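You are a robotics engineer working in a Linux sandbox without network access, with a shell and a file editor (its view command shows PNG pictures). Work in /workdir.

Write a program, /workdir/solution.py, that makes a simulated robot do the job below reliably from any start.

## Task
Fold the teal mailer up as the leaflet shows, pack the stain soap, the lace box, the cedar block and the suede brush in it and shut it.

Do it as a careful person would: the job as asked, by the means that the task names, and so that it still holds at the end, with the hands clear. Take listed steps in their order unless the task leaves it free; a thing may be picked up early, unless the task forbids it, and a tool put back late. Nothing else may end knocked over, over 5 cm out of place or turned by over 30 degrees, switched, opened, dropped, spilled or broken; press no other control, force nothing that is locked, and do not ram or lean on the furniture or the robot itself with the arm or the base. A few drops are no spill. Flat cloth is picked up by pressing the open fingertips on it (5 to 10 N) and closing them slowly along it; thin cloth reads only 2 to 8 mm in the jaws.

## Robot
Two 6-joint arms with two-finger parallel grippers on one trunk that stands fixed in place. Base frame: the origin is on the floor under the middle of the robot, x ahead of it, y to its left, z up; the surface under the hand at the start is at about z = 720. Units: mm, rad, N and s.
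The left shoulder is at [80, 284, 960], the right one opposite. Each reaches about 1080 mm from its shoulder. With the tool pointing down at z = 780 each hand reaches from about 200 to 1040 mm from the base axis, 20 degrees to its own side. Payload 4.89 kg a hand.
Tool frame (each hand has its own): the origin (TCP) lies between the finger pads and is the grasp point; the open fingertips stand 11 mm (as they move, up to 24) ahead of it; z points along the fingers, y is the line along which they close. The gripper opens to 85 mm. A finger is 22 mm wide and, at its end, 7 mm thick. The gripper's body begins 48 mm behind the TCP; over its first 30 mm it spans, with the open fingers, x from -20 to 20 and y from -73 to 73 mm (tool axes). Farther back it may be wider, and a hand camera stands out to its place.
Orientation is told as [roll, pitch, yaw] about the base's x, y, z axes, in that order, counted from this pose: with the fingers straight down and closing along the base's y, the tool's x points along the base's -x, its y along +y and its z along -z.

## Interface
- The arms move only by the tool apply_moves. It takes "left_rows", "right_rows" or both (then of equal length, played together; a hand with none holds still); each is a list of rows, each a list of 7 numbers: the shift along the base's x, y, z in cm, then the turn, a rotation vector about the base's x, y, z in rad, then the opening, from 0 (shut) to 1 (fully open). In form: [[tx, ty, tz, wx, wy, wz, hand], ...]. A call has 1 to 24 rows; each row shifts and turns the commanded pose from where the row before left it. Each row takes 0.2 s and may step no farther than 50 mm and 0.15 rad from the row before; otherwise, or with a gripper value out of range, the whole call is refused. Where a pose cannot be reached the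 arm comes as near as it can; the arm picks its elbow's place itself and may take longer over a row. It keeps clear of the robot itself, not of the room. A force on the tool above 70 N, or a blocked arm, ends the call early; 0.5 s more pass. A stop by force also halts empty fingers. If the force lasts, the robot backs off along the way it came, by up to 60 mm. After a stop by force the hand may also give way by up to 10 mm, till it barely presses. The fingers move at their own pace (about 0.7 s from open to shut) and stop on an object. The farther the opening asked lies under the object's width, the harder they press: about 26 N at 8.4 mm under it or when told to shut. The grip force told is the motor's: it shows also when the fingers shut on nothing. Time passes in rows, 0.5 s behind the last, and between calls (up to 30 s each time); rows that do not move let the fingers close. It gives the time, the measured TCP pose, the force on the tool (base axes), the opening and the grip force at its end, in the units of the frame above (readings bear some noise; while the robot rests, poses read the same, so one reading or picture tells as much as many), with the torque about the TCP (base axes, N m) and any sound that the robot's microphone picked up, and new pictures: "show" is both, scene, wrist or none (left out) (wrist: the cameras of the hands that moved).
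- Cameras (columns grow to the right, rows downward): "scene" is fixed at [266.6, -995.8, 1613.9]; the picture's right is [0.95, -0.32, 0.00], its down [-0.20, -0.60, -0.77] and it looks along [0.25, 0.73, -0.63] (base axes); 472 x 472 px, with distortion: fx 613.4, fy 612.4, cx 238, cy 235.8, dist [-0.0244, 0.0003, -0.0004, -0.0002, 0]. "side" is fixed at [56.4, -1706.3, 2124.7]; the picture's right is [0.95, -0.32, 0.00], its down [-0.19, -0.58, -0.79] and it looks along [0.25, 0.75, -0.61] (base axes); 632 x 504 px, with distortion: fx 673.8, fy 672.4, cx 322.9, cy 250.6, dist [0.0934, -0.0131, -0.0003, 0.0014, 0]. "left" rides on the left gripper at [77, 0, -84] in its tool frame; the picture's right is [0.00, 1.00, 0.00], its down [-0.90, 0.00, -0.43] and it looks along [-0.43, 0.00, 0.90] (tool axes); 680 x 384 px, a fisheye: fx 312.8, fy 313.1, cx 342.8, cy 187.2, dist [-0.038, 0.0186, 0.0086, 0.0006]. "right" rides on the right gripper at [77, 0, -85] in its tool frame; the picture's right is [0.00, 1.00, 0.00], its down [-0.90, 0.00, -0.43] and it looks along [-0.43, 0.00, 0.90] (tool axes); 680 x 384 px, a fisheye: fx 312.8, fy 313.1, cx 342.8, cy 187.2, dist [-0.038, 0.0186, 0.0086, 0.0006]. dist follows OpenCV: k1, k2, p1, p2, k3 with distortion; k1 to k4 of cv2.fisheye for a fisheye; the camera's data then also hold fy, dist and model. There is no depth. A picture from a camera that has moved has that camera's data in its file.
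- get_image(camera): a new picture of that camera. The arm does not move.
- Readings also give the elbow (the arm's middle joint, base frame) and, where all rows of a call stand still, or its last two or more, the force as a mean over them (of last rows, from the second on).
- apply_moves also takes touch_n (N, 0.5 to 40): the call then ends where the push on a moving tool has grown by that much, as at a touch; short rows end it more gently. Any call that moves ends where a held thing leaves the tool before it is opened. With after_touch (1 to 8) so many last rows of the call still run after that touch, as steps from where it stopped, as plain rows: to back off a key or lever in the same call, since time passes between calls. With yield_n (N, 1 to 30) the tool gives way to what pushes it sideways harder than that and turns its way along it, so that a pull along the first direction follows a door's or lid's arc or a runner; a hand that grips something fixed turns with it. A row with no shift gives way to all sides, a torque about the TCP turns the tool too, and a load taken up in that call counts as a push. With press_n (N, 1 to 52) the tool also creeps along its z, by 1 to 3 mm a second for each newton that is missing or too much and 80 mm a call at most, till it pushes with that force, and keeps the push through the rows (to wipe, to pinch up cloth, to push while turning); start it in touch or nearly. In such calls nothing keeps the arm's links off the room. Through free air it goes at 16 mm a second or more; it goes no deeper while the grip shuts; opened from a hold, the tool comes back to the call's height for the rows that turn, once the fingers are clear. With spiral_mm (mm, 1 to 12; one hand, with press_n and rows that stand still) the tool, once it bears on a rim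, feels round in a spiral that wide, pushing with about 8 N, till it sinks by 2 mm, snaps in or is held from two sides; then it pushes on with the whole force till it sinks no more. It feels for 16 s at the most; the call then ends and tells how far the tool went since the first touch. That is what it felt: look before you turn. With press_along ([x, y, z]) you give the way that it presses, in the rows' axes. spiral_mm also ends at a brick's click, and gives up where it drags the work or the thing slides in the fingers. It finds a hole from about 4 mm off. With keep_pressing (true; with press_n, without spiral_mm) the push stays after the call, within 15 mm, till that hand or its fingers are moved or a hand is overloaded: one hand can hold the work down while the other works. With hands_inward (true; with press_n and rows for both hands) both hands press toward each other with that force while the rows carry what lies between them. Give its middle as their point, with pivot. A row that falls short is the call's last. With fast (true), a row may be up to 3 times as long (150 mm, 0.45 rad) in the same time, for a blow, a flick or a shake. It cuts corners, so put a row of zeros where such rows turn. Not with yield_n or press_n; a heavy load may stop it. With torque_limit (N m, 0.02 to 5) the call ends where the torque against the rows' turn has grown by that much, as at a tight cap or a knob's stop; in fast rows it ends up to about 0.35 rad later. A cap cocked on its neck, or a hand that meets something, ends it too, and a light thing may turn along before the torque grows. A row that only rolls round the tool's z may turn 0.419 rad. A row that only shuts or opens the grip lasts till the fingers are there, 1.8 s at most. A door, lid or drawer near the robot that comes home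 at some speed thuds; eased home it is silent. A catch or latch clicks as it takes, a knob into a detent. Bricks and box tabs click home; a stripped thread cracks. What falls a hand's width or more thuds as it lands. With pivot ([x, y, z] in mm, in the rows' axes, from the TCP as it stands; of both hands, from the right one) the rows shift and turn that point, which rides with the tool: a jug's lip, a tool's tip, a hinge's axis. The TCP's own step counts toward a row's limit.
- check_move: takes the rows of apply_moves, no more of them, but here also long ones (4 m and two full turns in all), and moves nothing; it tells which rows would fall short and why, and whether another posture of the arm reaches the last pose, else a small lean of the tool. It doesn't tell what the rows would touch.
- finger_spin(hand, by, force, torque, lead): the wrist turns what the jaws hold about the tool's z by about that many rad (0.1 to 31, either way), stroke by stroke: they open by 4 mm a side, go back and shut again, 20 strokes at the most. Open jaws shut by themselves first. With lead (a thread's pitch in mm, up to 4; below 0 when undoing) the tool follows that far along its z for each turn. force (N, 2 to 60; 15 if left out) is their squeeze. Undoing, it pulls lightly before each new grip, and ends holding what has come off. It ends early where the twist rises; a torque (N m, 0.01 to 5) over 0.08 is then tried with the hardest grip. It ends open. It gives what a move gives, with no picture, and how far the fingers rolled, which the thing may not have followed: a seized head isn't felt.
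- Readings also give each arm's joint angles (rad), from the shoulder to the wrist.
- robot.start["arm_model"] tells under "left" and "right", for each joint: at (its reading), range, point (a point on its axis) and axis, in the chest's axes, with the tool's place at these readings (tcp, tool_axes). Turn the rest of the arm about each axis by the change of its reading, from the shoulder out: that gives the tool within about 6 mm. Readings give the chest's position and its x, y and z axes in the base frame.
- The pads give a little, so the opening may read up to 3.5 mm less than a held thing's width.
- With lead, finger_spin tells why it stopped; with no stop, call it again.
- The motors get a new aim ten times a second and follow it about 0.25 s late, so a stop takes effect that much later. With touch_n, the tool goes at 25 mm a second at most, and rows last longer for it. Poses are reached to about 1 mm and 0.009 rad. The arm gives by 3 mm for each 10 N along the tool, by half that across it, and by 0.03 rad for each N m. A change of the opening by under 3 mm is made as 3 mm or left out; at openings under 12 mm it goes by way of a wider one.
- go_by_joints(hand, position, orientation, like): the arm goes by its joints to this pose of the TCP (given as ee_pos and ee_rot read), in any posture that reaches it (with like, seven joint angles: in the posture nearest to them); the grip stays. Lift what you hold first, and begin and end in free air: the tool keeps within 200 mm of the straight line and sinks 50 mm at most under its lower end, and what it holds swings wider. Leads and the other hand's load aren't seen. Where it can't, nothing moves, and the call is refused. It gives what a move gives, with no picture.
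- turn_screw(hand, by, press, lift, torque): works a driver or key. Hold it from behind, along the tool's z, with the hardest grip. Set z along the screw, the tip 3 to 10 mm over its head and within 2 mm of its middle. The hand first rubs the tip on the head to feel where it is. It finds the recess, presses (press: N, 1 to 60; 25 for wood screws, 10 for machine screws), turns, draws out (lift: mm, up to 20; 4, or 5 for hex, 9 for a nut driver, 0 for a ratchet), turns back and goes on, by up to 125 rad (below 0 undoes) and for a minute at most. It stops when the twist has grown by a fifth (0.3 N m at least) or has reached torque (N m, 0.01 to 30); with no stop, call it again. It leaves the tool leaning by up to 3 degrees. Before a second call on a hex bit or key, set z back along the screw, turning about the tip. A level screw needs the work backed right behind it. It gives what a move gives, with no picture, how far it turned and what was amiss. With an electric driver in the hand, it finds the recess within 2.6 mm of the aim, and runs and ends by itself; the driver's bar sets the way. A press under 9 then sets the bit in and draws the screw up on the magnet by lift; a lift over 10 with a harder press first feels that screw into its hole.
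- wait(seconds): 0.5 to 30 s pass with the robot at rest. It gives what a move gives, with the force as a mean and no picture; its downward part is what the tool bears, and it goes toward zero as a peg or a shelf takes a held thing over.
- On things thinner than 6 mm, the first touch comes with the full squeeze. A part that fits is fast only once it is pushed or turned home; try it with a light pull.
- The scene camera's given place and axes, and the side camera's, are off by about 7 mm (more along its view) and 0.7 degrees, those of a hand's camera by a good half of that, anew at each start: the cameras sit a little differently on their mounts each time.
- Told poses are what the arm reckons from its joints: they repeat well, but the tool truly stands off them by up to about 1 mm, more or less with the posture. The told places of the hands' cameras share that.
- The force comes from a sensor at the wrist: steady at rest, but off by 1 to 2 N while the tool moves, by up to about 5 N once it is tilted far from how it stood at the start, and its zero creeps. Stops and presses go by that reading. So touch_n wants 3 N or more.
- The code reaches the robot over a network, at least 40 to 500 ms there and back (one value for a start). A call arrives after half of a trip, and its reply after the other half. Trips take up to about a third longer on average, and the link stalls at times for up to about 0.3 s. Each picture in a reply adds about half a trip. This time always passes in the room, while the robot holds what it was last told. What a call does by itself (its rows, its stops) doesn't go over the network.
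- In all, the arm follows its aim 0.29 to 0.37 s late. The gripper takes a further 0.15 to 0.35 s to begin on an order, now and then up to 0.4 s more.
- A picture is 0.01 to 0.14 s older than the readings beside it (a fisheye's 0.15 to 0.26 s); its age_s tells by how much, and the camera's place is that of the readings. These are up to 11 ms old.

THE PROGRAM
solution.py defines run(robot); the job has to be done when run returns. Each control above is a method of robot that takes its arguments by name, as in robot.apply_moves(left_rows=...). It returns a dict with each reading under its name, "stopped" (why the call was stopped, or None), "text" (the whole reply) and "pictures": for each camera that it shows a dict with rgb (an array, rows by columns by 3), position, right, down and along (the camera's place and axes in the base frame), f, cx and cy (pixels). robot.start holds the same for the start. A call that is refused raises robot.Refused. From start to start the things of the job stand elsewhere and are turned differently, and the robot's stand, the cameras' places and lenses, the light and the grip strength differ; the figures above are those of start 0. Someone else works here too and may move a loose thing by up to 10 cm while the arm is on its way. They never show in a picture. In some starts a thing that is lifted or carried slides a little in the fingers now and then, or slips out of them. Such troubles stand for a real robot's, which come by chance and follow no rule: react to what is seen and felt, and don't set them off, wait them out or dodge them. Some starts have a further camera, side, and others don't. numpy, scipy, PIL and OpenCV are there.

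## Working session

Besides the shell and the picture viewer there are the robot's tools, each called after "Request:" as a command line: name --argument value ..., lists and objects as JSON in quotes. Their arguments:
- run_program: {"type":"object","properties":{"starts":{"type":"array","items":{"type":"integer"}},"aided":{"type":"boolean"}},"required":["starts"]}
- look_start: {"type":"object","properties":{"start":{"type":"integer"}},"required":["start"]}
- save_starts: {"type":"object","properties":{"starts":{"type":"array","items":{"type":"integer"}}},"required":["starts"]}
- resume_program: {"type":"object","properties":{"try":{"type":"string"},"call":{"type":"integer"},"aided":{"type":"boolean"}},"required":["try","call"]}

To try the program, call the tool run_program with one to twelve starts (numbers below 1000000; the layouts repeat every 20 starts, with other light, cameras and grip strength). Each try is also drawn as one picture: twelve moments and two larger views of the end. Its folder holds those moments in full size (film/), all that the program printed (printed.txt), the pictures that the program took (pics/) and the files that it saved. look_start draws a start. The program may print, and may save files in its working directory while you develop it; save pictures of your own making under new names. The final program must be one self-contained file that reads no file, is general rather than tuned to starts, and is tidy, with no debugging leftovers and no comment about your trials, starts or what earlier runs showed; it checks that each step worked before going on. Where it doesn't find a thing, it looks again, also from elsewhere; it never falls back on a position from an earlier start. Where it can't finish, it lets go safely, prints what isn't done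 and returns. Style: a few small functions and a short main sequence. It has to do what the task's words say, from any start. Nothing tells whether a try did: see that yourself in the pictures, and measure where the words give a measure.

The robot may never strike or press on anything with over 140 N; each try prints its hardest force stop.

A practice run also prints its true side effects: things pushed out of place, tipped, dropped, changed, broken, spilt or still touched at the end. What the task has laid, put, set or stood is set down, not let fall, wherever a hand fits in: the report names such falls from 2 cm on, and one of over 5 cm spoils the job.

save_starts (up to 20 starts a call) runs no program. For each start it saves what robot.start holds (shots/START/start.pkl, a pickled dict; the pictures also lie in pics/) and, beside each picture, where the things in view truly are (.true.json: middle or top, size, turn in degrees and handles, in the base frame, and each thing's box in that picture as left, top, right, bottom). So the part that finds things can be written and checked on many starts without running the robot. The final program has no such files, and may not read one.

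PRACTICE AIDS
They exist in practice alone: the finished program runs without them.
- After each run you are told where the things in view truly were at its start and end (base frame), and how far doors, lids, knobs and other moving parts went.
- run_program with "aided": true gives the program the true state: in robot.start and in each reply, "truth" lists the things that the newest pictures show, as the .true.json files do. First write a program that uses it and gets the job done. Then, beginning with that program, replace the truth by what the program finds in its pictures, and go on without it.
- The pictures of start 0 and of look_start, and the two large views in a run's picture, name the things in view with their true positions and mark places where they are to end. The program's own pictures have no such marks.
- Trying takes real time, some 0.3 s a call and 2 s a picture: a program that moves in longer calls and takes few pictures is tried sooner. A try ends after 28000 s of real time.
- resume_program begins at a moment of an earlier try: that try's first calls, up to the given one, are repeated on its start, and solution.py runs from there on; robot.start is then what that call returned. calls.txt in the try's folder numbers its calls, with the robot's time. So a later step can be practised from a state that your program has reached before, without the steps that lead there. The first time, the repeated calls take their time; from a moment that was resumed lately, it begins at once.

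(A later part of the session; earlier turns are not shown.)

Request:
run_program --starts '[7,0,3,8,13]' --aided true

```text
start 7: the program crashed; ended at 373 s after 201 calls; force stops 1, the hardest at 70 N; side effects: parcel is still touched; parcel left side is still touched; parcel left inner is still touched; picture: runs/030_start7/film.png
truly, at the start (base frame, mm): teal mailer middle [464.0, 8.0, 721.0], turned -87.0 degrees; stain soap middle [722.0, 366.0, 738.0], turned 76.0 degrees; teal mailer inside top [468.0, 9.0, 723.0], turned -87.0 degrees; lace box middle [649.0, 380.0, 737.0], turned 70.0 degrees; cedar block middle [580.0, 409.0, 737.0], turned 76.0 degrees; suede brush middle [507.0, 423.0, 737.0], turned 70.0 degrees; teal mailer back wall middle [555.0, 13.0, 721.0], turned to -0.0 degrees (shut 90.0, open 0.0); teal mailer lid middle [643.0, 18.0, 721.0], turned to -0.0 degrees (shut 90.0, open 0.0); teal mailer right back ear middle [560.0, -109.0, 721.0], turned to 0.0 degrees (shut 90.0, open 0.0); teal mailer right lid wing middle [651.0, -90.0, 721.0], turned to 0.0 degrees (shut 90.0, open 0.0); goods board middle [614.0, 395.0, 724.0], turned 73.0 degrees; teal mailer left back ear middle [546.0, 135.0, 721.0], turned to 0.0 degrees (shut 90.0, open 0.0); teal mailer right outer wall middle [471.0, -119.0, 721.0], turned to 0.0 degrees (shut 90.0, open 0.0); teal mailer left lid wing middle [638.0, 127.0, 721.0], turned to 0.0 degrees (shut 90.0, open 0.0); teal mailer tuck flap middle [728.0, 23.0, 721.0], turned to -0.0 degrees (shut 90.0, open 0.0); teal mailer left outer wall middle [457.0, 136.0, 721.0], turned to 0.0 degrees (shut 90.0, open 0.0)
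truly, at the end (base frame, mm): teal mailer middle [542.0, -82.0, 721.0], turned -90.0 degrees; stain soap middle [722.0, 366.0, 738.0], turned 76.0 degrees; teal mailer inside top [546.0, -82.0, 723.0], turned -90.0 degrees; lace box middle [649.0, 380.0, 737.0], turned 70.0 degrees; cedar block middle [580.0, 409.0, 737.0], turned 76.0 degrees; suede brush middle [507.0, 423.0, 737.0], turned 70.0 degrees; teal mailer left wall top middle [542.0, 15.0, 783.0], turned to 24.2 degrees (shut 90.0, open 0.0); teal mailer left inner wall middle [542.0, 0.0, 761.0], turned to 126.8 degrees (shut 90.0, open 0.0); teal mailer left outer wall middle [542.0, 16.0, 751.0], turned to 90.4 degrees (shut 90.0, open 0.0); teal mailer left front ear middle [503.0, 13.0, 753.0], turned to 89.9 degrees (shut 90.0, open 0.0); teal mailer left back ear middle [581.0, 13.0, 753.0], turned to 89.9 degrees (shut 90.0, open 0.0); teal mailer right front ear middle [503.0, -177.0, 753.0], turned to 89.5 degrees (shut 90.0, open 0.0); teal mailer right back ear middle [581.0, -177.0, 753.0], turned to 89.4 degrees (shut 90.0, open 0.0); teal mailer front wall middle [476.0, -82.0, 750.0], turned to 80.4 degrees (shut 90.0, open 0.0); teal mailer back wall middle [608.0, -82.0, 750.0], turned to 80.4 degrees (shut 90.0, open 0.0); teal mailer right outer wall middle [542.0, -209.0, 722.0], turned to 0.1 degrees (shut 90.0, open 0.0)
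truly, parts that move: teal mailer back wall turns from 90 (shut) to 0 (open) degrees: -0 at the start, -0 to 137.7 on the way, 80.4 at the end; teal mailer lid turns from 90 (shut) to 0 (open) degrees: -0 at the start, -0.1 to 13.8 on the way, 2.7 at the end; teal mailer right back ear turns from 90 (shut) to 0 (open) degrees: 0 at the start, -4.8 to 158.8 on the way, 89.4 at the end; teal mailer right lid wing turns from 90 (shut) to 0 (open) degrees: 0 at the start, 0 to 1.2 on the way, 1.2 at the end; teal mailer left back ear turns from 90 (shut) to 0 (open) degrees: 0 at the start, -4.8 to 158 on the way, 89.9 at the end; teal mailer right outer wall turns from 90 (shut) to 0 (open) degrees: 0 at the start, 0 to 0.3 on the way, 0.1 at the end; teal mailer left lid wing turns from 90 (shut) to 0 (open) degrees: 0 at the start, 0 to 1.1 on the way, 1.1 at the end; teal mailer tuck flap turns from 90 (shut) to 0 (open) degrees: -0 at the start, -0 to 59.7 on the way, 27.7 at the end
Traceback (most recent call last):
  File "solution.py", line 428, in run
    j.side_wall(-1); see(j); j.side_wall(1)
    ~~~~~~~~~~~^^^^
  File "solution.py", line 339, in side_wall
    hands.go(side, *way, step=4)
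    ~~~~~~~~^^^^^^^^^^^^^^^^^^^^
  File "solution.py", line 104, in go
    return self.move({side: poses}, **options)
           ~~~~~~~~~^^^^^^^^^^^^^^^^^^^^^^^^^^
  File "solution.py", line 98, in move
    raise Failed(why)
<run_path>.Failed: stopped in row 24 (right hand): the force on the tool passed its limit at 70 N (the readings are from after the stop); the commanded pose is now the measured one

start 0: the program crashed; ended at 340 s after 188 calls; force stops 1, the hardest at 70 N; side effects: parcel is still touched; parcel right side is still touched; parcel right inner is still touched; picture: runs/030_start0/film.png
truly, at the start (base frame, mm): teal mailer middle [518.0, -115.0, 721.0], turned -133.0 degrees; stain soap middle [448.0, 165.0, 738.0], turned -85.0 degrees; teal mailer inside top [521.0, -118.0, 723.0], turned -133.0 degrees; lace box middle [522.0, 176.0, 737.0], turned -91.0 degrees; cedar block middle [596.0, 170.0, 737.0], turned -85.0 degrees; suede brush middle [670.0, 180.0, 737.0], turned -91.0 degrees; goods board middle [559.0, 173.0, 724.0], turned -88.0 degrees; teal mailer back wall middle [585.0, -176.0, 721.0], turned to -0.0 degrees (shut 90.0, open 0.0); teal mailer lid middle [650.0, -236.0, 721.0], turned to 0.0 degrees (shut 90.0, open 0.0); teal mailer left lid wing middle [725.0, -157.0, 721.0], turned to 0.0 degrees (shut 90.0, open 0.0); teal mailer left back ear middle [667.0, -85.0, 721.0], turned to 0.0 degrees (shut 90.0, open 0.0); teal mailer tuck flap middle [713.0, -294.0, 721.0], turned to -0.0 degrees (shut 90.0, open 0.0); teal mailer right lid wing middle [578.0, -317.0, 721.0], turned to 0.0 degrees (shut 90.0, open 0.0); teal mailer left outer wall middle [605.0, -21.0, 721.0], turned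 to 0.0 degrees (shut 90.0, open 0.0); teal mailer right back ear middle [501.0, -265.0, 721.0], turned to 0.0 degrees (shut 90.0, open 0.0); leaflet middle [917.0, -106.0, 853.0], turned -78.0 degrees
truly, at the end (base frame, mm): teal mailer middle [563.0, -193.0, 721.0], turned -97.0 degrees; stain soap middle [448.0, 165.0, 738.0], turned -85.0 degrees; teal mailer inside top [567.0, -193.0, 723.0], turned -97.0 degrees; lace box middle [522.0, 176.0, 737.0], turned -91.0 degrees; cedar block middle [596.0, 170.0, 737.0], turned -85.0 degrees; suede brush middle [670.0, 180.0, 737.0], turned -91.0 degrees; teal mailer right wall top middle [552.0, -289.0, 783.0], turned to 21.9 degrees (shut 90.0, open 0.0); teal mailer right inner wall middle [553.0, -277.0, 759.0], turned to 135.4 degrees (shut 90.0, open 0.0); teal mailer right outer wall middle [552.0, -290.0, 751.0], turned to 90.4 degrees (shut 90.0, open 0.0); teal mailer right front ear middle [517.0, -283.0, 750.0], turned to 90.0 degrees (shut 90.0, open 0.0); teal mailer left inner wall middle [574.0, -102.0, 752.0], turned to 94.0 degrees (shut 90.0, open 0.0); teal mailer right back ear middle [587.0, -291.0, 750.0], turned to 90.0 degrees (shut 90.0, open 0.0); teal mailer left outer wall middle [575.0, -95.0, 751.0], turned to 89.5 degrees (shut 90.0, open 0.0); teal mailer left front ear middle [539.0, -94.0, 750.0], turned to 89.5 degrees (shut 90.0, open 0.0); teal mailer left wall top middle [574.0, -98.0, 780.0], turned to 85.3 degrees (shut 90.0, open 0.0); teal mailer left back ear middle [609.0, -103.0, 750.0], turned to 89.5 degrees (shut 90.0, open 0.0)
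truly, parts that move: teal mailer back wall turns from 90 (shut) to 0 (open) degrees: -0 at the start, -0 to 136.9 on the way, 87.8 at the end; teal mailer lid turns from 90 (shut) to 0 (open) degrees: 0 at the start, 0 to 20.2 on the way, 5.8 at the end; teal mailer left lid wing turns from 90 (shut) to 0 (open) degrees: 0 at the start, 0 to 1 on the way, 1 at the end; teal mailer left back ear turns from 90 (shut) to 0 (open) degrees: 0 at the start, -3.6 to 156 on the way, 89.5 at the end; teal mailer tuck flap turns from 90 (shut) to 0 (open) degrees: -0 at the start, -0 to 51.2 on the way, 22.9 at the end; teal mailer right lid wing turns from 90 (shut) to 0 (open) degrees: 0 at the start, 0 to 1 on the way, 0.9 at the end; teal mailer left outer wall turns from 90 (shut) to 0 (open) degrees: 0 at the start, -0.3 to 90.9 on the way, 89.5 at the end; teal mailer right back ear turns from 90 (shut) to 0 (open) degrees: 0 at the start, -3.6 to 158 on the way, 90 at the end
Traceback (most recent call last):
  File "solution.py", line 428, in run
    j.side_wall(-1); see(j); j.side_wall(1)
                             ~~~~~~~~~~~^^^
  File "solution.py", line 339, in side_wall
    hands.go(side, *way, step=4)
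    ~~~~~~~~^^^^^^^^^^^^^^^^^^^^
  File "solution.py", line 104, in go
    return self.move({side: poses}, **options)
           ~~~~~~~~~^^^^^^^^^^^^^^^^^^^^^^^^^^
  File "solution.py", line 98, in move
    raise Failed(why)
<run_path>.Failed: stopped in row 24 (left hand): the force on the tool passed its limit at 70 N (the readings are from after the stop); the commanded pose is now the measured one

start 3: the program ran to its end; ended at 403 s after 213 calls; force stops 0; side effects: none; picture: runs/030_start3/film.png
truly, at the start (base frame, mm): teal mailer middle [408.0, -33.0, 721.0], turned -117.0 degrees; stain soap middle [382.0, 301.0, 738.0], turned -2.0 degrees; teal mailer inside top [411.0, -35.0, 723.0], turned -117.0 degrees; lace box middle [381.0, 375.0, 737.0], turned -8.0 degrees; cedar block middle [396.0, 448.0, 737.0], turned -2.0 degrees; suede brush middle [395.0, 522.0, 737.0], turned -8.0 degrees; goods board middle [388.0, 412.0, 724.0], turned -5.0 degrees; teal mailer left back ear middle [543.0, 34.0, 721.0], turned to 0.0 degrees (shut 90.0, open 0.0); teal mailer left lid wing middle [618.0, -20.0, 721.0], turned to 0.0 degrees (shut 90.0, open 0.0); leaflet middle [793.0, -45.0, 853.0], turned -91.0 degrees; teal mailer left outer wall middle [467.0, 80.0, 721.0], turned to 0.0 degrees (shut 90.0, open 0.0); teal mailer left wall top middle [481.0, 109.0, 721.0], turned to 0.0 degrees (shut 90.0, open 0.0); teal mailer left inner wall middle [496.0, 137.0, 721.0], turned to 0.0 degrees (shut 90.0, open 0.0); teal mailer back wall middle [488.0, -75.0, 721.0], turned to -0.0 degrees (shut 90.0, open 0.0); teal mailer lid middle [567.0, -116.0, 721.0], turned to 0.0 degrees (shut 90.0, open 0.0); teal mailer left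 front ear middle [385.0, 116.0, 721.0], turned to -0.0 degrees (shut 90.0, open 0.0)
truly, at the end (base frame, mm): teal mailer middle [498.0, -82.0, 721.0], turned -93.0 degrees; stain soap middle [382.0, 301.0, 738.0], turned -2.0 degrees; teal mailer inside top [502.0, -82.0, 723.0], turned -93.0 degrees; lace box middle [381.0, 375.0, 737.0], turned -8.0 degrees; cedar block middle [396.0, 448.0, 737.0], turned -2.0 degrees; suede brush middle [395.0, 522.0, 737.0], turned -8.0 degrees; teal mailer right lid wing middle [553.0, -193.0, 841.0], turned to 1.0 degrees (shut 90.0, open 0.0); teal mailer left lid wing middle [563.0, 23.0, 841.0], turned to 0.9 degrees (shut 90.0, open 0.0); teal mailer right wall top middle [494.0, -177.0, 780.0], turned to 82.5 degrees (shut 90.0, open 0.0); teal mailer left wall top middle [503.0, 13.0, 780.0], turned to 86.8 degrees (shut 90.0, open 0.0); teal mailer right outer wall middle [494.0, -180.0, 751.0], turned to 89.6 degrees (shut 90.0, open 0.0); teal mailer left front ear middle [468.0, 15.0, 750.0], turned to 89.5 degrees (shut 90.0, open 0.0); teal mailer left outer wall middle [503.0, 16.0, 751.0], turned to 89.5 degrees (shut 90.0, open 0.0); teal mailer right front ear middle [459.0, -175.0, 750.0], turned to 89.5 degrees (shut 90.0, open 0.0); teal mailer right inner wall middle [494.0, -173.0, 752.0], turned to 96.8 degrees (shut 90.0, open 0.0); teal mailer left inner wall middle [503.0, 9.0, 751.0], turned to 92.5 degrees (shut 90.0, open 0.0)
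truly, parts that move: teal mailer left back ear turns from 90 (shut) to 0 (open) degrees: 0 at the start, -3.3 to 155.3 on the way, 89.5 at the end; teal mailer left lid wing turns from 90 (shut) to 0 (open) degrees: 0 at the start, 0 to 0.9 on the way, 0.9 at the end; teal mailer left outer wall turns from 90 (shut) to 0 (open) degrees: 0 at the start, -0.1 to 90.5 on the way, 89.5 at the end; teal mailer left wall top turns from 90 (shut) to 0 (open) degrees: 0 at the start, -0.4 to 86.8 on the way, 86.8 at the end; teal mailer left inner wall turns from 90 (shut) to 0 (open) degrees: 0 at the start, 0 to 127 on the way, 92.5 at the end; teal mailer back wall turns from 90 (shut) to 0 (open) degrees: -0 at the start, -0 to 136.7 on the way, 89.2 at the end; teal mailer lid turns from 90 (shut) to 0 (open) degrees: 0 at the start, 0 to 15.8 on the way, 3 at the end; teal mailer left front ear turns from 90 (shut) to 0 (open) degrees: -0 at the start, -0 to 159.7 on the way, 89.5 at the end

start 8: the program crashed; ended at 378 s after 178 calls; force stops 0; side effects: parcel is still touched; parcel right roll is still touched; picture: runs/030_start8/film.png
truly, at the start (base frame, mm): teal mailer middle [457.0, -100.0, 721.0], turned -94.0 degrees; stain soap middle [612.0, 290.0, 738.0], turned 107.0 degrees; teal mailer inside top [461.0, -100.0, 723.0], turned -94.0 degrees; lace box middle [542.0, 265.0, 737.0], turned 101.0 degrees; cedar block middle [468.0, 255.0, 737.0], turned 107.0 degrees; suede brush middle [398.0, 230.0, 737.0], turned 101.0 degrees; teal mailer lid middle [636.0, -113.0, 721.0], turned to 0.0 degrees (shut 90.0, open 0.0); teal mailer back wall middle [547.0, -106.0, 721.0], turned to -0.0 degrees (shut 90.0, open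 0.0); teal mailer right lid wing middle [629.0, -221.0, 721.0], turned to 0.0 degrees (shut 90.0, open 0.0); teal mailer left lid wing middle [645.0, -5.0, 721.0], turned to 0.0 degrees (shut 90.0, open 0.0); teal mailer tuck flap middle [721.0, -119.0, 721.0], turned to -0.0 degrees (shut 90.0, open 0.0); teal mailer right back ear middle [537.0, -228.0, 721.0], turned to 0.0 degrees (shut 90.0, open 0.0); teal mailer left back ear middle [555.0, 16.0, 721.0], turned to 0.0 degrees (shut 90.0, open 0.0); goods board middle [505.0, 260.0, 724.0], turned 104.0 degrees; leaflet middle [877.0, -135.0, 853.0], turned -82.0 degrees; teal mailer right outer wall middle [448.0, -227.0, 721.0], turned to 0.0 degrees (shut 90.0, open 0.0)
truly, at the end (base frame, mm): teal mailer middle [567.0, -136.0, 721.0], turned -91.0 degrees; stain soap middle [612.0, 290.0, 738.0], turned 107.0 degrees; teal mailer inside top [571.0, -136.0, 723.0], turned -91.0 degrees; lace box middle [542.0, 265.0, 737.0], turned 101.0 degrees; cedar block middle [468.0, 255.0, 737.0], turned 107.0 degrees; suede brush middle [398.0, 230.0, 737.0], turned 101.0 degrees; teal mailer right inner wall middle [565.0, -228.0, 752.0], turned to 95.4 degrees (shut 90.0, open 0.0); teal mailer right outer wall middle [565.0, -235.0, 751.0], turned to 89.6 degrees (shut 90.0, open 0.0); teal mailer right wall top middle [565.0, -231.0, 780.0], turned to 83.8 degrees (shut 90.0, open 0.0); teal mailer right back ear middle [599.0, -232.0, 750.0], turned to 89.5 degrees (shut 90.0, open 0.0); teal mailer right front ear middle [530.0, -231.0, 750.0], turned to 89.5 degrees (shut 90.0, open 0.0); teal mailer left inner wall middle [569.0, -45.0, 752.0], turned to 94.6 degrees (shut 90.0, open 0.0); teal mailer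 left outer wall middle [569.0, -38.0, 751.0], turned to 89.5 degrees (shut 90.0, open 0.0); teal mailer left front ear middle [535.0, -40.0, 750.0], turned to 89.5 degrees (shut 90.0, open 0.0); teal mailer left wall top middle [569.0, -41.0, 780.0], turned to 84.7 degrees (shut 90.0, open 0.0); teal mailer left back ear middle [604.0, -42.0, 750.0], turned to 89.5 degrees (shut 90.0, open 0.0)
truly, parts that move: teal mailer lid turns from 90 (shut) to 0 (open) degrees: 0 at the start, 0 to 14 on the way, 2 at the end; teal mailer back wall turns from 90 (shut) to 0 (open) degrees: -0 at the start, -0 to 137 on the way, 87.9 at the end; teal mailer right lid wing turns from 90 (shut) to 0 (open) degrees: 0 at the start, 0 to 1 on the way, 1 at the end; teal mailer left lid wing turns from 90 (shut) to 0 (open) degrees: 0 at the start, 0 to 1 on the way, 1 at the end; teal mailer tuck flap turns from 90 (shut) to 0 (open) degrees: -0 at the start, -0 to 50.2 on the way, 23 at the end; teal mailer right back ear turns from 90 (shut) to 0 (open) degrees: 0 at the start, -3.7 to 159.1 on the way, 89.5 at the end; teal mailer left back ear turns from 90 (shut) to 0 (open) degrees: 0 at the start, -3.7 to 156.9 on the way, 89.5 at the end; teal mailer right outer wall turns from 90 (shut) to 0 (open) degrees: 0 at the start, 0 to 90.6 on the way, 89.6 at the end
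Traceback (most recent call last):
  File "solution.py", line 428, in run
    j.side_wall(-1); see(j); j.side_wall(1)
                             ~~~~~~~~~~~^^^
  File "solution.py", line 341, in side_wall
    self.seat(side)
    ~~~~~~~~~^^^^^^
  File "solution.py", line 361, in seat
    hands.go(side, hands.shifted(side, 0, 14), hands.shifted(side, 0, 14), straddle(35, 30, 45))
    ~~~~~~~~^^^^^^^^^^^^^^^^^^^^^^^^^^^^^^^^^^^^^^^^^^^^^^^^^^^^^^^^^^^^^^^^^^^^^^^^^^^^^^^^^^^^
  File "solution.py", line 104, in go
    return self.move({side: poses}, **options)
           ~~~~~~~~~^^^^^^^^^^^^^^^^^^^^^^^^^^
  File "solution.py", line 98, in move
    raise Failed(why)
<run_path>.Failed: out of reach

start 13: the program ran to its end; ended at 358 s after 203 calls; force stops 0; side effects: none; picture: runs/030_start13/film.png
truly, at the start (base frame, mm): teal mailer middle [578.0, -114.0, 721.0], turned -118.0 degrees; stain soap middle [527.0, 296.0, 738.0], turned -85.0 degrees; teal mailer inside top [582.0, -116.0, 723.0], turned -118.0 degrees; lace box middle [601.0, 307.0, 737.0], turned -91.0 degrees; cedar block middle [675.0, 302.0, 737.0], turned -85.0 degrees; suede brush middle [749.0, 313.0, 737.0], turned -91.0 degrees; teal mailer lid middle [737.0, -197.0, 721.0], turned to 0.0 degrees (shut 90.0, open 0.0); teal mailer back wall middle [659.0, -156.0, 721.0], turned to -0.0 degrees (shut 90.0, open 0.0); teal mailer right lid wing middle [688.0, -294.0, 721.0], turned to 0.0 degrees (shut 90.0, open 0.0); teal mailer tuck flap middle [813.0, -237.0, 721.0], turned to -0.0 degrees (shut 90.0, open 0.0); teal mailer left lid wing middle [789.0, -102.0, 721.0], turned to 0.0 degrees (shut 90.0, open 0.0); teal mailer right back ear middle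 [601.0, -264.0, 721.0], turned to 0.0 degrees (shut 90.0, open 0.0); teal mailer left back ear middle [714.0, -47.0, 721.0], turned to 0.0 degrees (shut 90.0, open 0.0); leaflet middle [958.0, -92.0, 853.0], turned -88.0 degrees; teal mailer right outer wall middle [519.0, -227.0, 721.0], turned to 0.0 degrees (shut 90.0, open 0.0); goods board middle [638.0, 305.0, 724.0], turned -88.0 degrees
truly, at the end (base frame, mm): teal mailer middle [568.0, -80.0, 721.0], turned -92.0 degrees; stain soap middle [527.0, 296.0, 738.0], turned -85.0 degrees; teal mailer inside top [572.0, -80.0, 723.0], turned -92.0 degrees; lace box middle [601.0, 307.0, 737.0], turned -91.0 degrees; cedar block middle [675.0, 302.0, 737.0], turned -85.0 degrees; suede brush middle [749.0, 313.0, 737.0], turned -91.0 degrees; teal mailer right lid wing middle [622.0, -190.0, 841.0], turned to 1.0 degrees (shut 90.0, open 0.0); teal mailer left lid wing middle [631.0, 26.0, 841.0], turned to 0.9 degrees (shut 90.0, open 0.0); teal mailer right wall top middle [564.0, -175.0, 780.0], turned to 85.3 degrees (shut 90.0, open 0.0); teal mailer left wall top middle [571.0, 16.0, 780.0], turned to 84.4 degrees (shut 90.0, open 0.0); teal mailer right outer wall middle [564.0, -178.0, 751.0], turned to 89.5 degrees (shut 90.0, open 0.0); teal mailer left front ear middle [537.0, 17.0, 750.0], turned to 89.5 degrees (shut 90.0, open 0.0); teal mailer left outer wall middle [572.0, 19.0, 751.0], turned to 89.5 degrees (shut 90.0, open 0.0); teal mailer right front ear middle [530.0, -173.0, 750.0], turned to 89.5 degrees (shut 90.0, open 0.0); teal mailer right inner wall middle [564.0, -171.0, 752.0], turned to 94.0 degrees (shut 90.0, open 0.0); teal mailer left inner wall middle [571.0, 12.0, 752.0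], turned to 94.9 degrees (shut 90.0, open 0.0)
truly, parts that move: teal mailer lid turns from 90 (shut) to 0 (open) degrees: 0 at the start, 0 to 16.3 on the way, 3.7 at the end; teal mailer back wall turns from 90 (shut) to 0 (open) degrees: -0 at the start, -0 to 136.8 on the way, 89.3 at the end; teal mailer right lid wing turns from 90 (shut) to 0 (open) degrees: 0 at the start, 0 to 1 on the way, 1 at the end; teal mailer tuck flap turns from 90 (shut) to 0 (open) degrees: -0 at the start, -0 to 50.8 on the way, 23 at the end; teal mailer left lid wing turns from 90 (shut) to 0 (open) degrees: 0 at the start, 0 to 0.9 on the way, 0.9 at the end; teal mailer right back ear turns from 90 (shut) to 0 (open) degrees: 0 at the start, -3.5 to 157.7 on the way, 89.5 at the end; teal mailer left back ear turns from 90 (shut) to 0 (open) degrees: 0 at the start, -3.5 to 157.2 on the way, 89.5 at the end; teal mailer right outer wall turns from 90 (shut) to 0 (open) degrees: 0 at the start, 0 to 90.6 on the way, 89.5 at the end
```

```bash
cd /workdir; ./lg | grep -v -E '^(ear|nudged|pinched|carried|held|behind|let go|NOTE)' | sed -E 's/ F\[[^]]*\] g[0-9]+ \|r/ |r/' | cut -c1-190
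```

```text
/workdir/runs/030_start0
pushed low -0.6 t=16 |l [-21 -130 0] |r [-11 39 7] F[5.6 -3.8 42.9] g22 
peeled t=30 |l [-21 -135 36] |r [-11 39 7] F[5.9 -0.1 42.4] g22 2:15 6:15 12:16 20:15 30:18 42:20 54:5
over t=37 |l [-21 -40 32] |r [-11 39 7] F[6. 0.2 42.4] g22 
front done t=49 |l [-21 -103 91] |r [-11 39 7] F[5.5 -0.2 42.4] g22 |box [-0.6 0.7] 0.0 FW=80 LFE=-1 RFE=-1
pushed low -0.4 t=82 |l [1 -2 7] |r [-1 302 1] F[-2.6 13. 3.1] g0 
peeled t=95 |l [1 -2 7] |r [0 307 33] F[-0.8 -0.3 1. ] g0 2:18 6:17 12:19 20:18 30:23 42:13 54:15
raised t=105 |l [-177 0 6] |r [0 287 38] F[-1.1 3.1 -0.6] g0 |box [-0. -0.7] 0.0 LFE=-1 LID=5 TF=34
raised t=106 |l [-177 0 6] |r [0 234 132] F[0.4 2.1 -1.5] g0 |box [-0. -0.7] 0.0 FW=80 LFE=-1 LID=14 TF=35
raised t=108 |l [-177 0 6] |r [0 103 202] F[-0.2 1.5 0.1] g0 |box [-0. -0.7] 0.0 FW=80 LFE=-1 LID=20 TF=32
raised t=110 |l [-177 0 6] |r [0 -40 171] F[0.1 1.4 0.6] g0 |box [-0. -0.7] 0.0 FW=80 LFE=-1 LID=17 TF=28
over t=126 |l [-177 1 6] |r [20 30 35] F[-0.7 4.2 5.5] g0 
back done t=140 |l [-177 1 6] |r [200 100 120] F[-0.2 0.3 -0.3] g0 |box [-0. -0.7] 0.0 LBE=-1 LFE=-1 RBE=-1
pushed low -0.8 t=228 |l [-224 0 0] |r [30 -2 7] F[-0.3 -6. 43.2] g22 
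peeled t=241 |l [-230 0 36] |r [30 -2 7] F[-0.3 -4. 43.8] g22 2:13 6:14 12:12 20:13 30:15 42:14 54:13
raised t=246 |l [-102 1 84] |r [34 -1 7] F[9.1 -4.8 42.7] g22 |box [5. 1.] 0.0 BW=80 FW=80 LBE=93 LFE=93 LIW=38 LOW=91 LWT=11 RBE=88 RFE=89
roll t=254 |l [-93 0 33] |r [32 0 8] F[0.6 -0.3 -0.6] g20 
palm t=260 |l [-95 35 24] |r [32 1 9] F[-0.3 2.2 0.6] g20 
seat t=273 |l [-95 34 18] |r [33 1 9] F[2.8 6.5 0. ] g19 
palm t=279 |l [-95 34 24] |r [32 0 8] F[1.8 0.4 -0.4] g20 
seat t=292 |l [-94 33 15] |r [32 1 9] F[3.4 4.3 1.3] g19 
 NOTE t=293 heard: click, click
side done t=296 |l [-95 -41 120] |r [32 0 8] F[1. 0.5 -0.7] g20 |box [1. 19.] -6.0 BW=88 FW=87 LFE=90 LWT=85 LID=6 RBE=88 RFE=89
pushed low -0.6 t=317 |l [-30 -2 7] |r [222 0 0] F[11.2 -2.2 2.8] g0 
peeled t=329 |l [-31 -2 7] |r [230 0 35] F[-0.5 -0.4 0. ] g0 2:13 6:13 12:13 20:14 30:14 42:17 54:12
raised t=334 |l [-31 -1 7] |r [103 1 83] F[2.8 1.2 3. ] g55 |box [-2.4 3.8] -1.0 FW=88 LBE=90 LFE=90 LIW=94 LOW=90 LWT=85 RIW=39 ROW=90 RWT=12
 STOP stopped in row 24 (left hand): the force on the tool passed its limit at 70 N (the readings are from after the stop); the commanded pose is now the measured one
 NOTE t=340 stops so far: 1, the hardest at 70 N
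<run_path>.Failed: stopped in row 24 (left hand): the force on the tool passed its limit at 70 N (the readings are from after the stop); the commanded pose is now the measured one
/workdir/runs/030_start13
pushed low -0.8 t=19 |l [-21 -130 0] |r [-10 39 6] F[2.1 -5.7 42.2] g21 
peeled t=32 |l [-21 -135 36] |r [-10 39 6] F[5.1 -2.6 42.3] g21 2:14 6:15 12:14 20:16 30:18 42:19 54:21
over t=39 |l [-20 -40 31] |r [-10 39 6] F[4.6 -2.3 41.5] g21 
front done t=52 |l [-21 -103 91] |r [-10 39 6] F[4.4 -2.2 41.4] g21 |box [0.4 1.8] 0.0 FW=80
pushed low -1.1 t=83 |l [0 -2 7] |r [0 303 0] F[-1. 16. 2.4] g0 
peeled t=96 |l [1 -3 7] |r [0 307 32] F[-0.2 -0.6 0. ] g0 2:17 6:16 12:20 20:21 30:22 42:13 54:13
raised t=105 |l [-178 0 6] |r [0 286 38] F[-0.5 4. 0.2] g0 |box [-0. -0.2] 0.0 LID=5 TF=35
raised t=107 |l [-178 0 6] |r [0 235 131] F[0.5 1.9 -0.1] g0 |box [-0. -0.2] 0.0 FW=80 LID=15 TF=35
raised t=109 |l [-178 0 6] |r [1 103 202] F[-0.4 1.9 0.3] g0 |box [-0. -0.2] 0.0 FW=80 LID=16 TF=31
raised t=111 |l [-178 0 6] |r [0 -40 171] F[0.2 0.8 0.6] g0 |box [-0. -0.2] 0.0 FW=80 LID=13 TF=28
over t=126 |l [-178 0 6] |r [20 30 35] F[-0.8 5.1 4.6] g0 
back done t=141 |l [-178 0 6] |r [200 101 120] F[-0.4 -0.9 -0.9] g0 |box [-0. -0.2] 0.0 LBE=-1 RBE=-1
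pushed low -0.9 t=230 |l [-224 0 0] |r [30 -2 7] F[1.2 -7.3 44.1] g22 
peeled t=243 |l [-230 0 36] |r [30 -2 6] F[0.6 -7.7 44. ] g22 2:13 6:13 12:12 20:13 30:14 42:15 54:14
raised t=248 |l [-103 1 84] |r [33 -1 6] F[9.1 -5.4 42.8] g22 |box [4. 1.] 0.0 BW=80 FW=80 LBE=96 LFE=96 LIW=36 LOW=91 LWT=11 RBE=88 RFE=89
roll t=253 |l [-87 1 34] |r [31 -1 6] F[2.9 -4.7 43.1] g22 
palm t=260 |l [-95 34 25] |r [31 1 7] F[0.3 0.8 2. ] g20 
seat t=271 |l [-94 35 20] |r [31 0 7] F[0.8 0.4 1.4] g20 
palm t=280 |l [-94 33 17] |r [31 0 7] F[0.9 -0.1 2.6] g20 
 NOTE t=285 heard: click, click
seat t=285 |l [-95 33 15] |r [31 0 7] F[0.6 2. 3.9] g20 CLICK
side done t=290 |l [-94 -40 120] |r [31 0 7] F[0.7 0.3 4.5] g20 |box [0. 19.] -3.0 BW=88 FW=85 LFE=90 LIW=95 LWT=84 LID=4 RBE=88 RFE=89
pushed low -1.0 t=310 |l [-30 -2 7] |r [224 -1 0] F[11.9 -0.9 2.3] g0 
peeled t=324 |l [-30 -2 7] |r [231 0 36] F[-0.7 -0.2 -0.3] g0 2:14 6:14 12:14 20:14 30:14 42:15 54:14
raised t=328 |l [-33 -1 7] |r [103 0 84] F[1.6 -0.4 0.6] g55 |box [-3.1 1.8] -1.0 FW=88 LBE=90 LFE=90 LIW=95 LOW=90 LWT=84 RIW=36 ROW=90 RWT=12
roll t=334 |l [-32 -1 7] |r [90 1 32] F[-11.8 -1.7 0.7] g21 
palm t=339 |l [-29 1 7] |r [93 35 19] F[-6.5 -3. 24.8] g14 
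 NOTE t=346 heard: click, click
seat t=346 |l [-29 0 7] |r [96 35 16] F[1.5 -1.6 49.6] g10 CLICK
side done t=352 |l [-29 1 7] |r [95 -40 120] F[-0.9 -1.2 -0.9] g26 |box [0.6 7. ] 2.0 BW=89 FW=89 LBE=90 LFE=90 LIW=95 LOW=90 LWT=84 LID=4 RFE=90 RWT=85
end t=357 |l [-229 -32 170] |r [231 -8 171] F[-0.5 -0.5 -1. ] g85 |box [-0.4 7. ] 1.0 LFE=90 LIW=95 LOW=90 LWT=84 RFE=90 RIW=94 ROW=90 RWT=85
/workdir/runs/030_start3
pushed low -1.1 t=45 |l [-21 -129 0] |r [-10 39 7] F[2.7 -4.6 43.7] g20 
peeled t=59 |l [-21 -136 37] |r [-10 37 7] F[2.3 -1.5 43.4] g20 2:16 6:16 12:16 20:16 30:17 42:20 54:19
over t=66 |l [-21 -40 32] |r [-10 38 7] F[2.3 -1.5 43.3] g20 
front done t=80 |l [-21 -103 92] |r [-10 38 7] F[2.2 -1.7 43.4] g20 |box [-0.5 0.4] -1.0 FW=79
pushed low -1.0 t=115 |l [1 -3 7] |r [0 302 0] F[0.5 16.2 2. ] g0 
peeled t=128 |l [1 -2 7] |r [0 307 33] F[-0. -0.4 0.1] g0 2:16 6:19 12:18 20:20 30:22 42:14 54:16
raised t=137 |l [-178 0 6] |r [0 286 38] F[-1.5 3.8 0.9] g0 |box [0. 0.6] 0.0 LID=4 TF=36
raised t=139 |l [-178 0 6] |r [0 234 132] F[-0.4 2.9 0.3] g0 |box [0. 0.6] 0.0 FW=79 LID=15 TF=35
raised t=141 |l [-178 0 6] |r [0 103 203] F[-0.1 2.7 1.6] g0 |box [-0. -0.4] 0.0 FW=79 LID=16 TF=30
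raised t=143 |l [-178 0 6] |r [0 -40 172] F[-0.4 2.4 2.2] g0 |box [-0. -0.4] 0.0 FW=79 LID=13 TF=27
over t=160 |l [-178 0 6] |r [19 30 36] F[-2.5 5.2 8. ] g0 
back done t=174 |l [-178 0 5] |r [200 100 120] F[-0.3 0. 0.5] g0 |box [-0. -0.4] 0.0 LBE=-1 RBE=-1
pushed low -1.5 t=271 |l [-225 0 -1] |r [30 -2 7] F[1.5 -5.3 45.2] g21 
peeled t=284 |l [-230 0 36] |r [30 -2 7] F[1.3 -5.7 45.4] g21 2:11 6:12 12:13 20:14 30:15 42:14 54:14
raised t=289 |l [-103 0 84] |r [33 -2 7] F[7. -4.3 45.2] g22 |box [3. 1.] 0.0 BW=80 FW=80 LBE=88 LFE=90 LIW=70 LOW=71 LWT=12 RBE=88 RFE=89
roll t=297 |l [-92 0 32] |r [32 -1 8] F[-0.8 -1.1 4. ] g20 
palm t=303 |l [-95 35 23] |r [32 -2 7] F[0.4 -0.3 2.8] g20 
seat t=316 |l [-95 35 20] |r [32 -1 8] F[1.1 4. 2.6] g20 
palm t=324 |l [-95 33 16] |r [32 -1 8] F[-0.3 2. 3.1] g20 
 NOTE t=330 heard: click, click
seat t=330 |l [-95 34 15] |r [32 -1 8] F[-0.1 3.2 2.3] g20 CLICK
side done t=335 |l [-95 -39 120] |r [32 -1 8] F[-0.5 0.1 1.7] g20 |box [1. 17.] -4.0 BW=88 FW=87 LFE=90 LIW=92 LWT=87 LID=3 RBE=88 RFE=89
pushed low -0.9 t=355 |l [-30 -2 6] |r [224 -1 0] F[11.1 -0.1 2.8] g0 
peeled t=369 |l [-30 -2 7] |r [230 -1 36] F[-0.6 0.4 0.1] g0 2:12 6:12 12:13 20:13 30:15 42:14 54:14
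raised t=375 |l [-32 -2 6] |r [103 -1 84] F[2. -2. 1.3] g55 |box [-4.1 1.7] 0.0 FW=88 LBE=90 LFE=90 LIW=92 LOW=90 LWT=87 RIW=38 ROW=90 RWT=11
roll t=381 |l [-31 -1 6] |r [89 -1 33] F[-11.8 0.6 0.1] g21 
palm t=388 |l [-30 2 7] |r [94 33 20] F[2.9 -7.3 26.3] g15 
 NOTE t=393 heard: click, click
seat t=393 |l [-30 2 7] |r [96 34 15] F[5.6 0.7 16.5] g10 CLICK
side done t=398 |l [-30 2 7] |r [95 -40 121] F[0.4 -0.5 -1.2] g26 |box [1.3 10.1] 2.0 BW=89 FW=89 LBE=90 LFE=90 LIW=92 LOW=90 LWT=87 LID=3 RFE=90 RWT=82
end t=402 |l [-228 -35 169] |r [231 -3 170] F[-1. -0.4 0.5] g85 |box [0.2 11. ] 1.0 LFE=90 LIW=92 LOW=90 LWT=87 RFE=90 RIW=97 ROW=90 RWT=82
/workdir/runs/030_start7
pushed low -0.6 t=19 |l [-21 -130 0] |r [-10 39 7] F[0. -5.2 42.9] g22 
pushed low -0.7 t=41 |l [-22 -127 0] |r [-10 38 7] F[-0.7 -5.5 43. ] g22 2:12 6:13 12:14 20:0
pushed low -0.7 t=67 |l [-22 -127 0] |r [-10 35 7] F[-0.5 -5.4 45.1] g22 2:12 6:13 12:13 20:-0
pushed low -0.9 t=93 |l [-22 -128 0] |r [-10 31 7] F[0.3 -5.5 45.1] g22 2:15 6:12 12:14 20:14 30:-1
peeled t=106 |l [-21 -136 36] |r [-10 28 7] F[1.7 -4.2 45.4] g22 2:15 6:15 12:13 20:13 30:15 42:12 54:8
over t=114 |l [-20 -40 32] |r [-10 28 7] F[1.5 -3.6 44.4] g22 
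front done t=127 |l [-21 -102 92] |r [-10 28 7] F[1.4 -4.5 45.4] g22 |box [0.7 0.7] -2.0 FW=80
pushed low -0.6 t=163 |l [1 -2 6] |r [0 302 0] F[-1.8 15.4 1.7] g0 
pushed low -0.7 t=192 |l [0 -2 7] |r [-1 302 2] F[-1.6 15.4 1.7] g0 2:16 6:19 12:18 20:20 30:23 42:0
peeled t=206 |l [0 -2 7] |r [0 307 33] F[-0. -0.2 0. ] g0 2:18 6:18 12:15 20:14 30:14 42:12 54:6
raised t=215 |l [-178 1 6] |r [0 285 38] F[-1.5 1.1 0.4] g0 |box [1. 0.4] 0.0 LID=4 TF=35
raised t=217 |l [-178 1 6] |r [0 234 132] F[-0.9 1.1 0.8] g0 |box [1. 0.4] 0.0 FW=79 LID=14 TF=37
raised t=220 |l [-178 1 6] |r [0 102 203] F[-0.5 0.9 2.3] g0 |box [1. 0.4] 0.0 FW=79 LID=14 TF=38
raised t=222 |l [-178 1 6] |r [-1 -40 171] F[-1.6 0.6 2.2] g0 |box [1. 0.4] 0.0 FW=79 LID=12 TF=34
over t=239 |l [-178 1 6] |r [19 29 36] F[-2.2 4.5 8.9] g0 
back done t=254 |l [-178 1 6] |r [199 100 120] F[-1.2 -1. 0.7] g0 |box [1. 0.4] 0.0 
pushed low -0.9 t=348 |l [-224 -1 0] |r [30 -2 7] F[-1.2 -7.4 45.8] g22 
peeled t=362 |l [-231 0 36] |r [30 -2 7] F[-1.3 -7.1 45.9] g22 2:11 6:14 12:13 20:14 30:15 42:15 54:15
raised t=367 |l [-103 1 84] |r [33 -1 7] F[6. -5.9 44.9] g22 |box [4. 1.] 0.0 BW=80 FW=80 LBE=96 LFE=96 LIW=36 LLW=1 LOW=91 LWT=12 RBE=89 RFE=90
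 STOP stopped in row 24 (right hand): the force on the tool passed its limit at 70 N (the readings are from after the stop); the commanded pose is now the measured one
 NOTE t=372 stops so far: 1, the hardest at 70 N
<run_path>.Failed: stopped in row 24 (right hand): the force on the tool passed its limit at 70 N (the readings are from after the stop); the commanded pose is now the measured one
/workdir/runs/030_start8
pushed low -0.9 t=22 |l [-22 -129 0] |r [-10 39 7] F[1. -3.7 42.7] g21 
peeled t=37 |l [-23 -136 36] |r [-9 39 7] F[2.7 0.6 42. ] g19 2:13 6:14 12:14 20:15 30:18 42:20 54:23
over t=45 |l [-21 -40 33] |r [-10 39 7] F[2.4 0.7 41.9] g19 
front done t=58 |l [-22 -103 91] |r [-10 39 7] F[2.7 0.6 42.1] g19 |box [-0.3 1.3] -1.0 FW=79
pushed low -0.6 t=93 |l [0 -2 7] |r [0 302 0] F[0.3 15.9 4.2] g0 
peeled t=107 |l [0 -1 7] |r [0 306 32] F[0.7 -0.1 0.4] g0 2:16 6:17 12:19 20:21 30:21 42:15 54:15
raised t=117 |l [-178 0 6] |r [1 286 38] F[1.4 4.7 0.7] g0 |box [-0. -0.1] 0.0 LID=5 TF=36
raised t=120 |l [-178 0 6] |r [0 234 133] F[-0.2 1.4 -0.9] g0 |box [-0. -0.1] 0.0 FW=79 LID=14 TF=34
raised t=123 |l [-178 0 6] |r [0 102 203] F[0.9 1.4 0.8] g0 |box [-0. -0.1] 0.0 FW=79 LID=14 TF=29
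raised t=125 |l [-178 0 6] |r [0 -40 171] F[0.5 1.3 1. ] g0 |box [-0. -0.1] 0.0 FW=79 LID=12 TF=27
over t=143 |l [-178 0 5] |r [20 30 36] F[0.7 1.9 6.9] g0 
back done t=158 |l [-178 1 5] |r [200 101 120] F[0. 0.9 0.2] g0 |box [-0. -0.1] 0.0 LBE=-1 RBE=-1
pushed low -1.1 t=261 |l [-224 -1 0] |r [30 -1 7] F[-0.4 -5.5 43.3] g22 
peeled t=275 |l [-231 0 37] |r [31 0 7] F[0.2 -4.9 43.3] g22 2:11 6:13 12:12 20:13 30:14 42:15 54:14
raised t=281 |l [-103 0 84] |r [34 0 6] F[7. -3.7 42. ] g23 |box [5. 1.] 0.0 BW=80 FW=79 LBE=90 LFE=90 LIW=70 LOW=70 LWT=12 RBE=90 RFE=89
roll t=287 |l [-81 0 51] |r [33 -1 6] F[4.6 -3.3 41.7] g23 
palm t=293 |l [-95 35 25] |r [30 2 8] F[0.5 2. 4.3] g20 
 NOTE t=305 heard: click, click
seat t=305 |l [-94 35 17] |r [30 2 8] F[1.9 1.7 3.9] g20 CLICK
side done t=311 |l [-94 -39 121] |r [31 2 8] F[2.2 1.7 6.1] g20 |box [0. 18.] -4.0 BW=88 FW=87 LFE=90 LIW=94 LWT=85 LID=2 RBE=90 RFE=89
pushed low -0.8 t=334 |l [-30 -1 6] |r [224 -1 0] F[11.1 -0.5 2. ] g0 
peeled t=349 |l [-30 -1 6] |r [230 -1 36] F[0.2 0.9 0.5] g0 2:12 6:12 12:13 20:12 30:13 42:14 54:13
raised t=354 |l [-33 0 5] |r [103 0 84] F[3. 0.2 2.3] g56 |box [-4.1 0.7] 0.0 FW=88 LBE=90 LFE=90 LIW=95 LOW=90 LWT=85 RIW=37 ROW=90 RWT=12
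roll t=360 |l [-31 0 6] |r [90 -1 32] F[-8.1 2.5 2.1] g21 
palm t=371 |l [-30 3 7] |r [94 32 18] F[5.7 -6.1 27.6] g15 
 NOTE t=373 heard: click, click
seat t=373 |l [-30 3 7] |r [95 34 16] F[7.1 0.5 14.2] g10 CLICK
 NOTE t=378 right hand out of reach, approached as far as the arm can: row 1 (row 1: the arm can't take that pose from this posture; short by 0.0 mm and 0.052 rad)
<run_path>.Failed: out of reach
```

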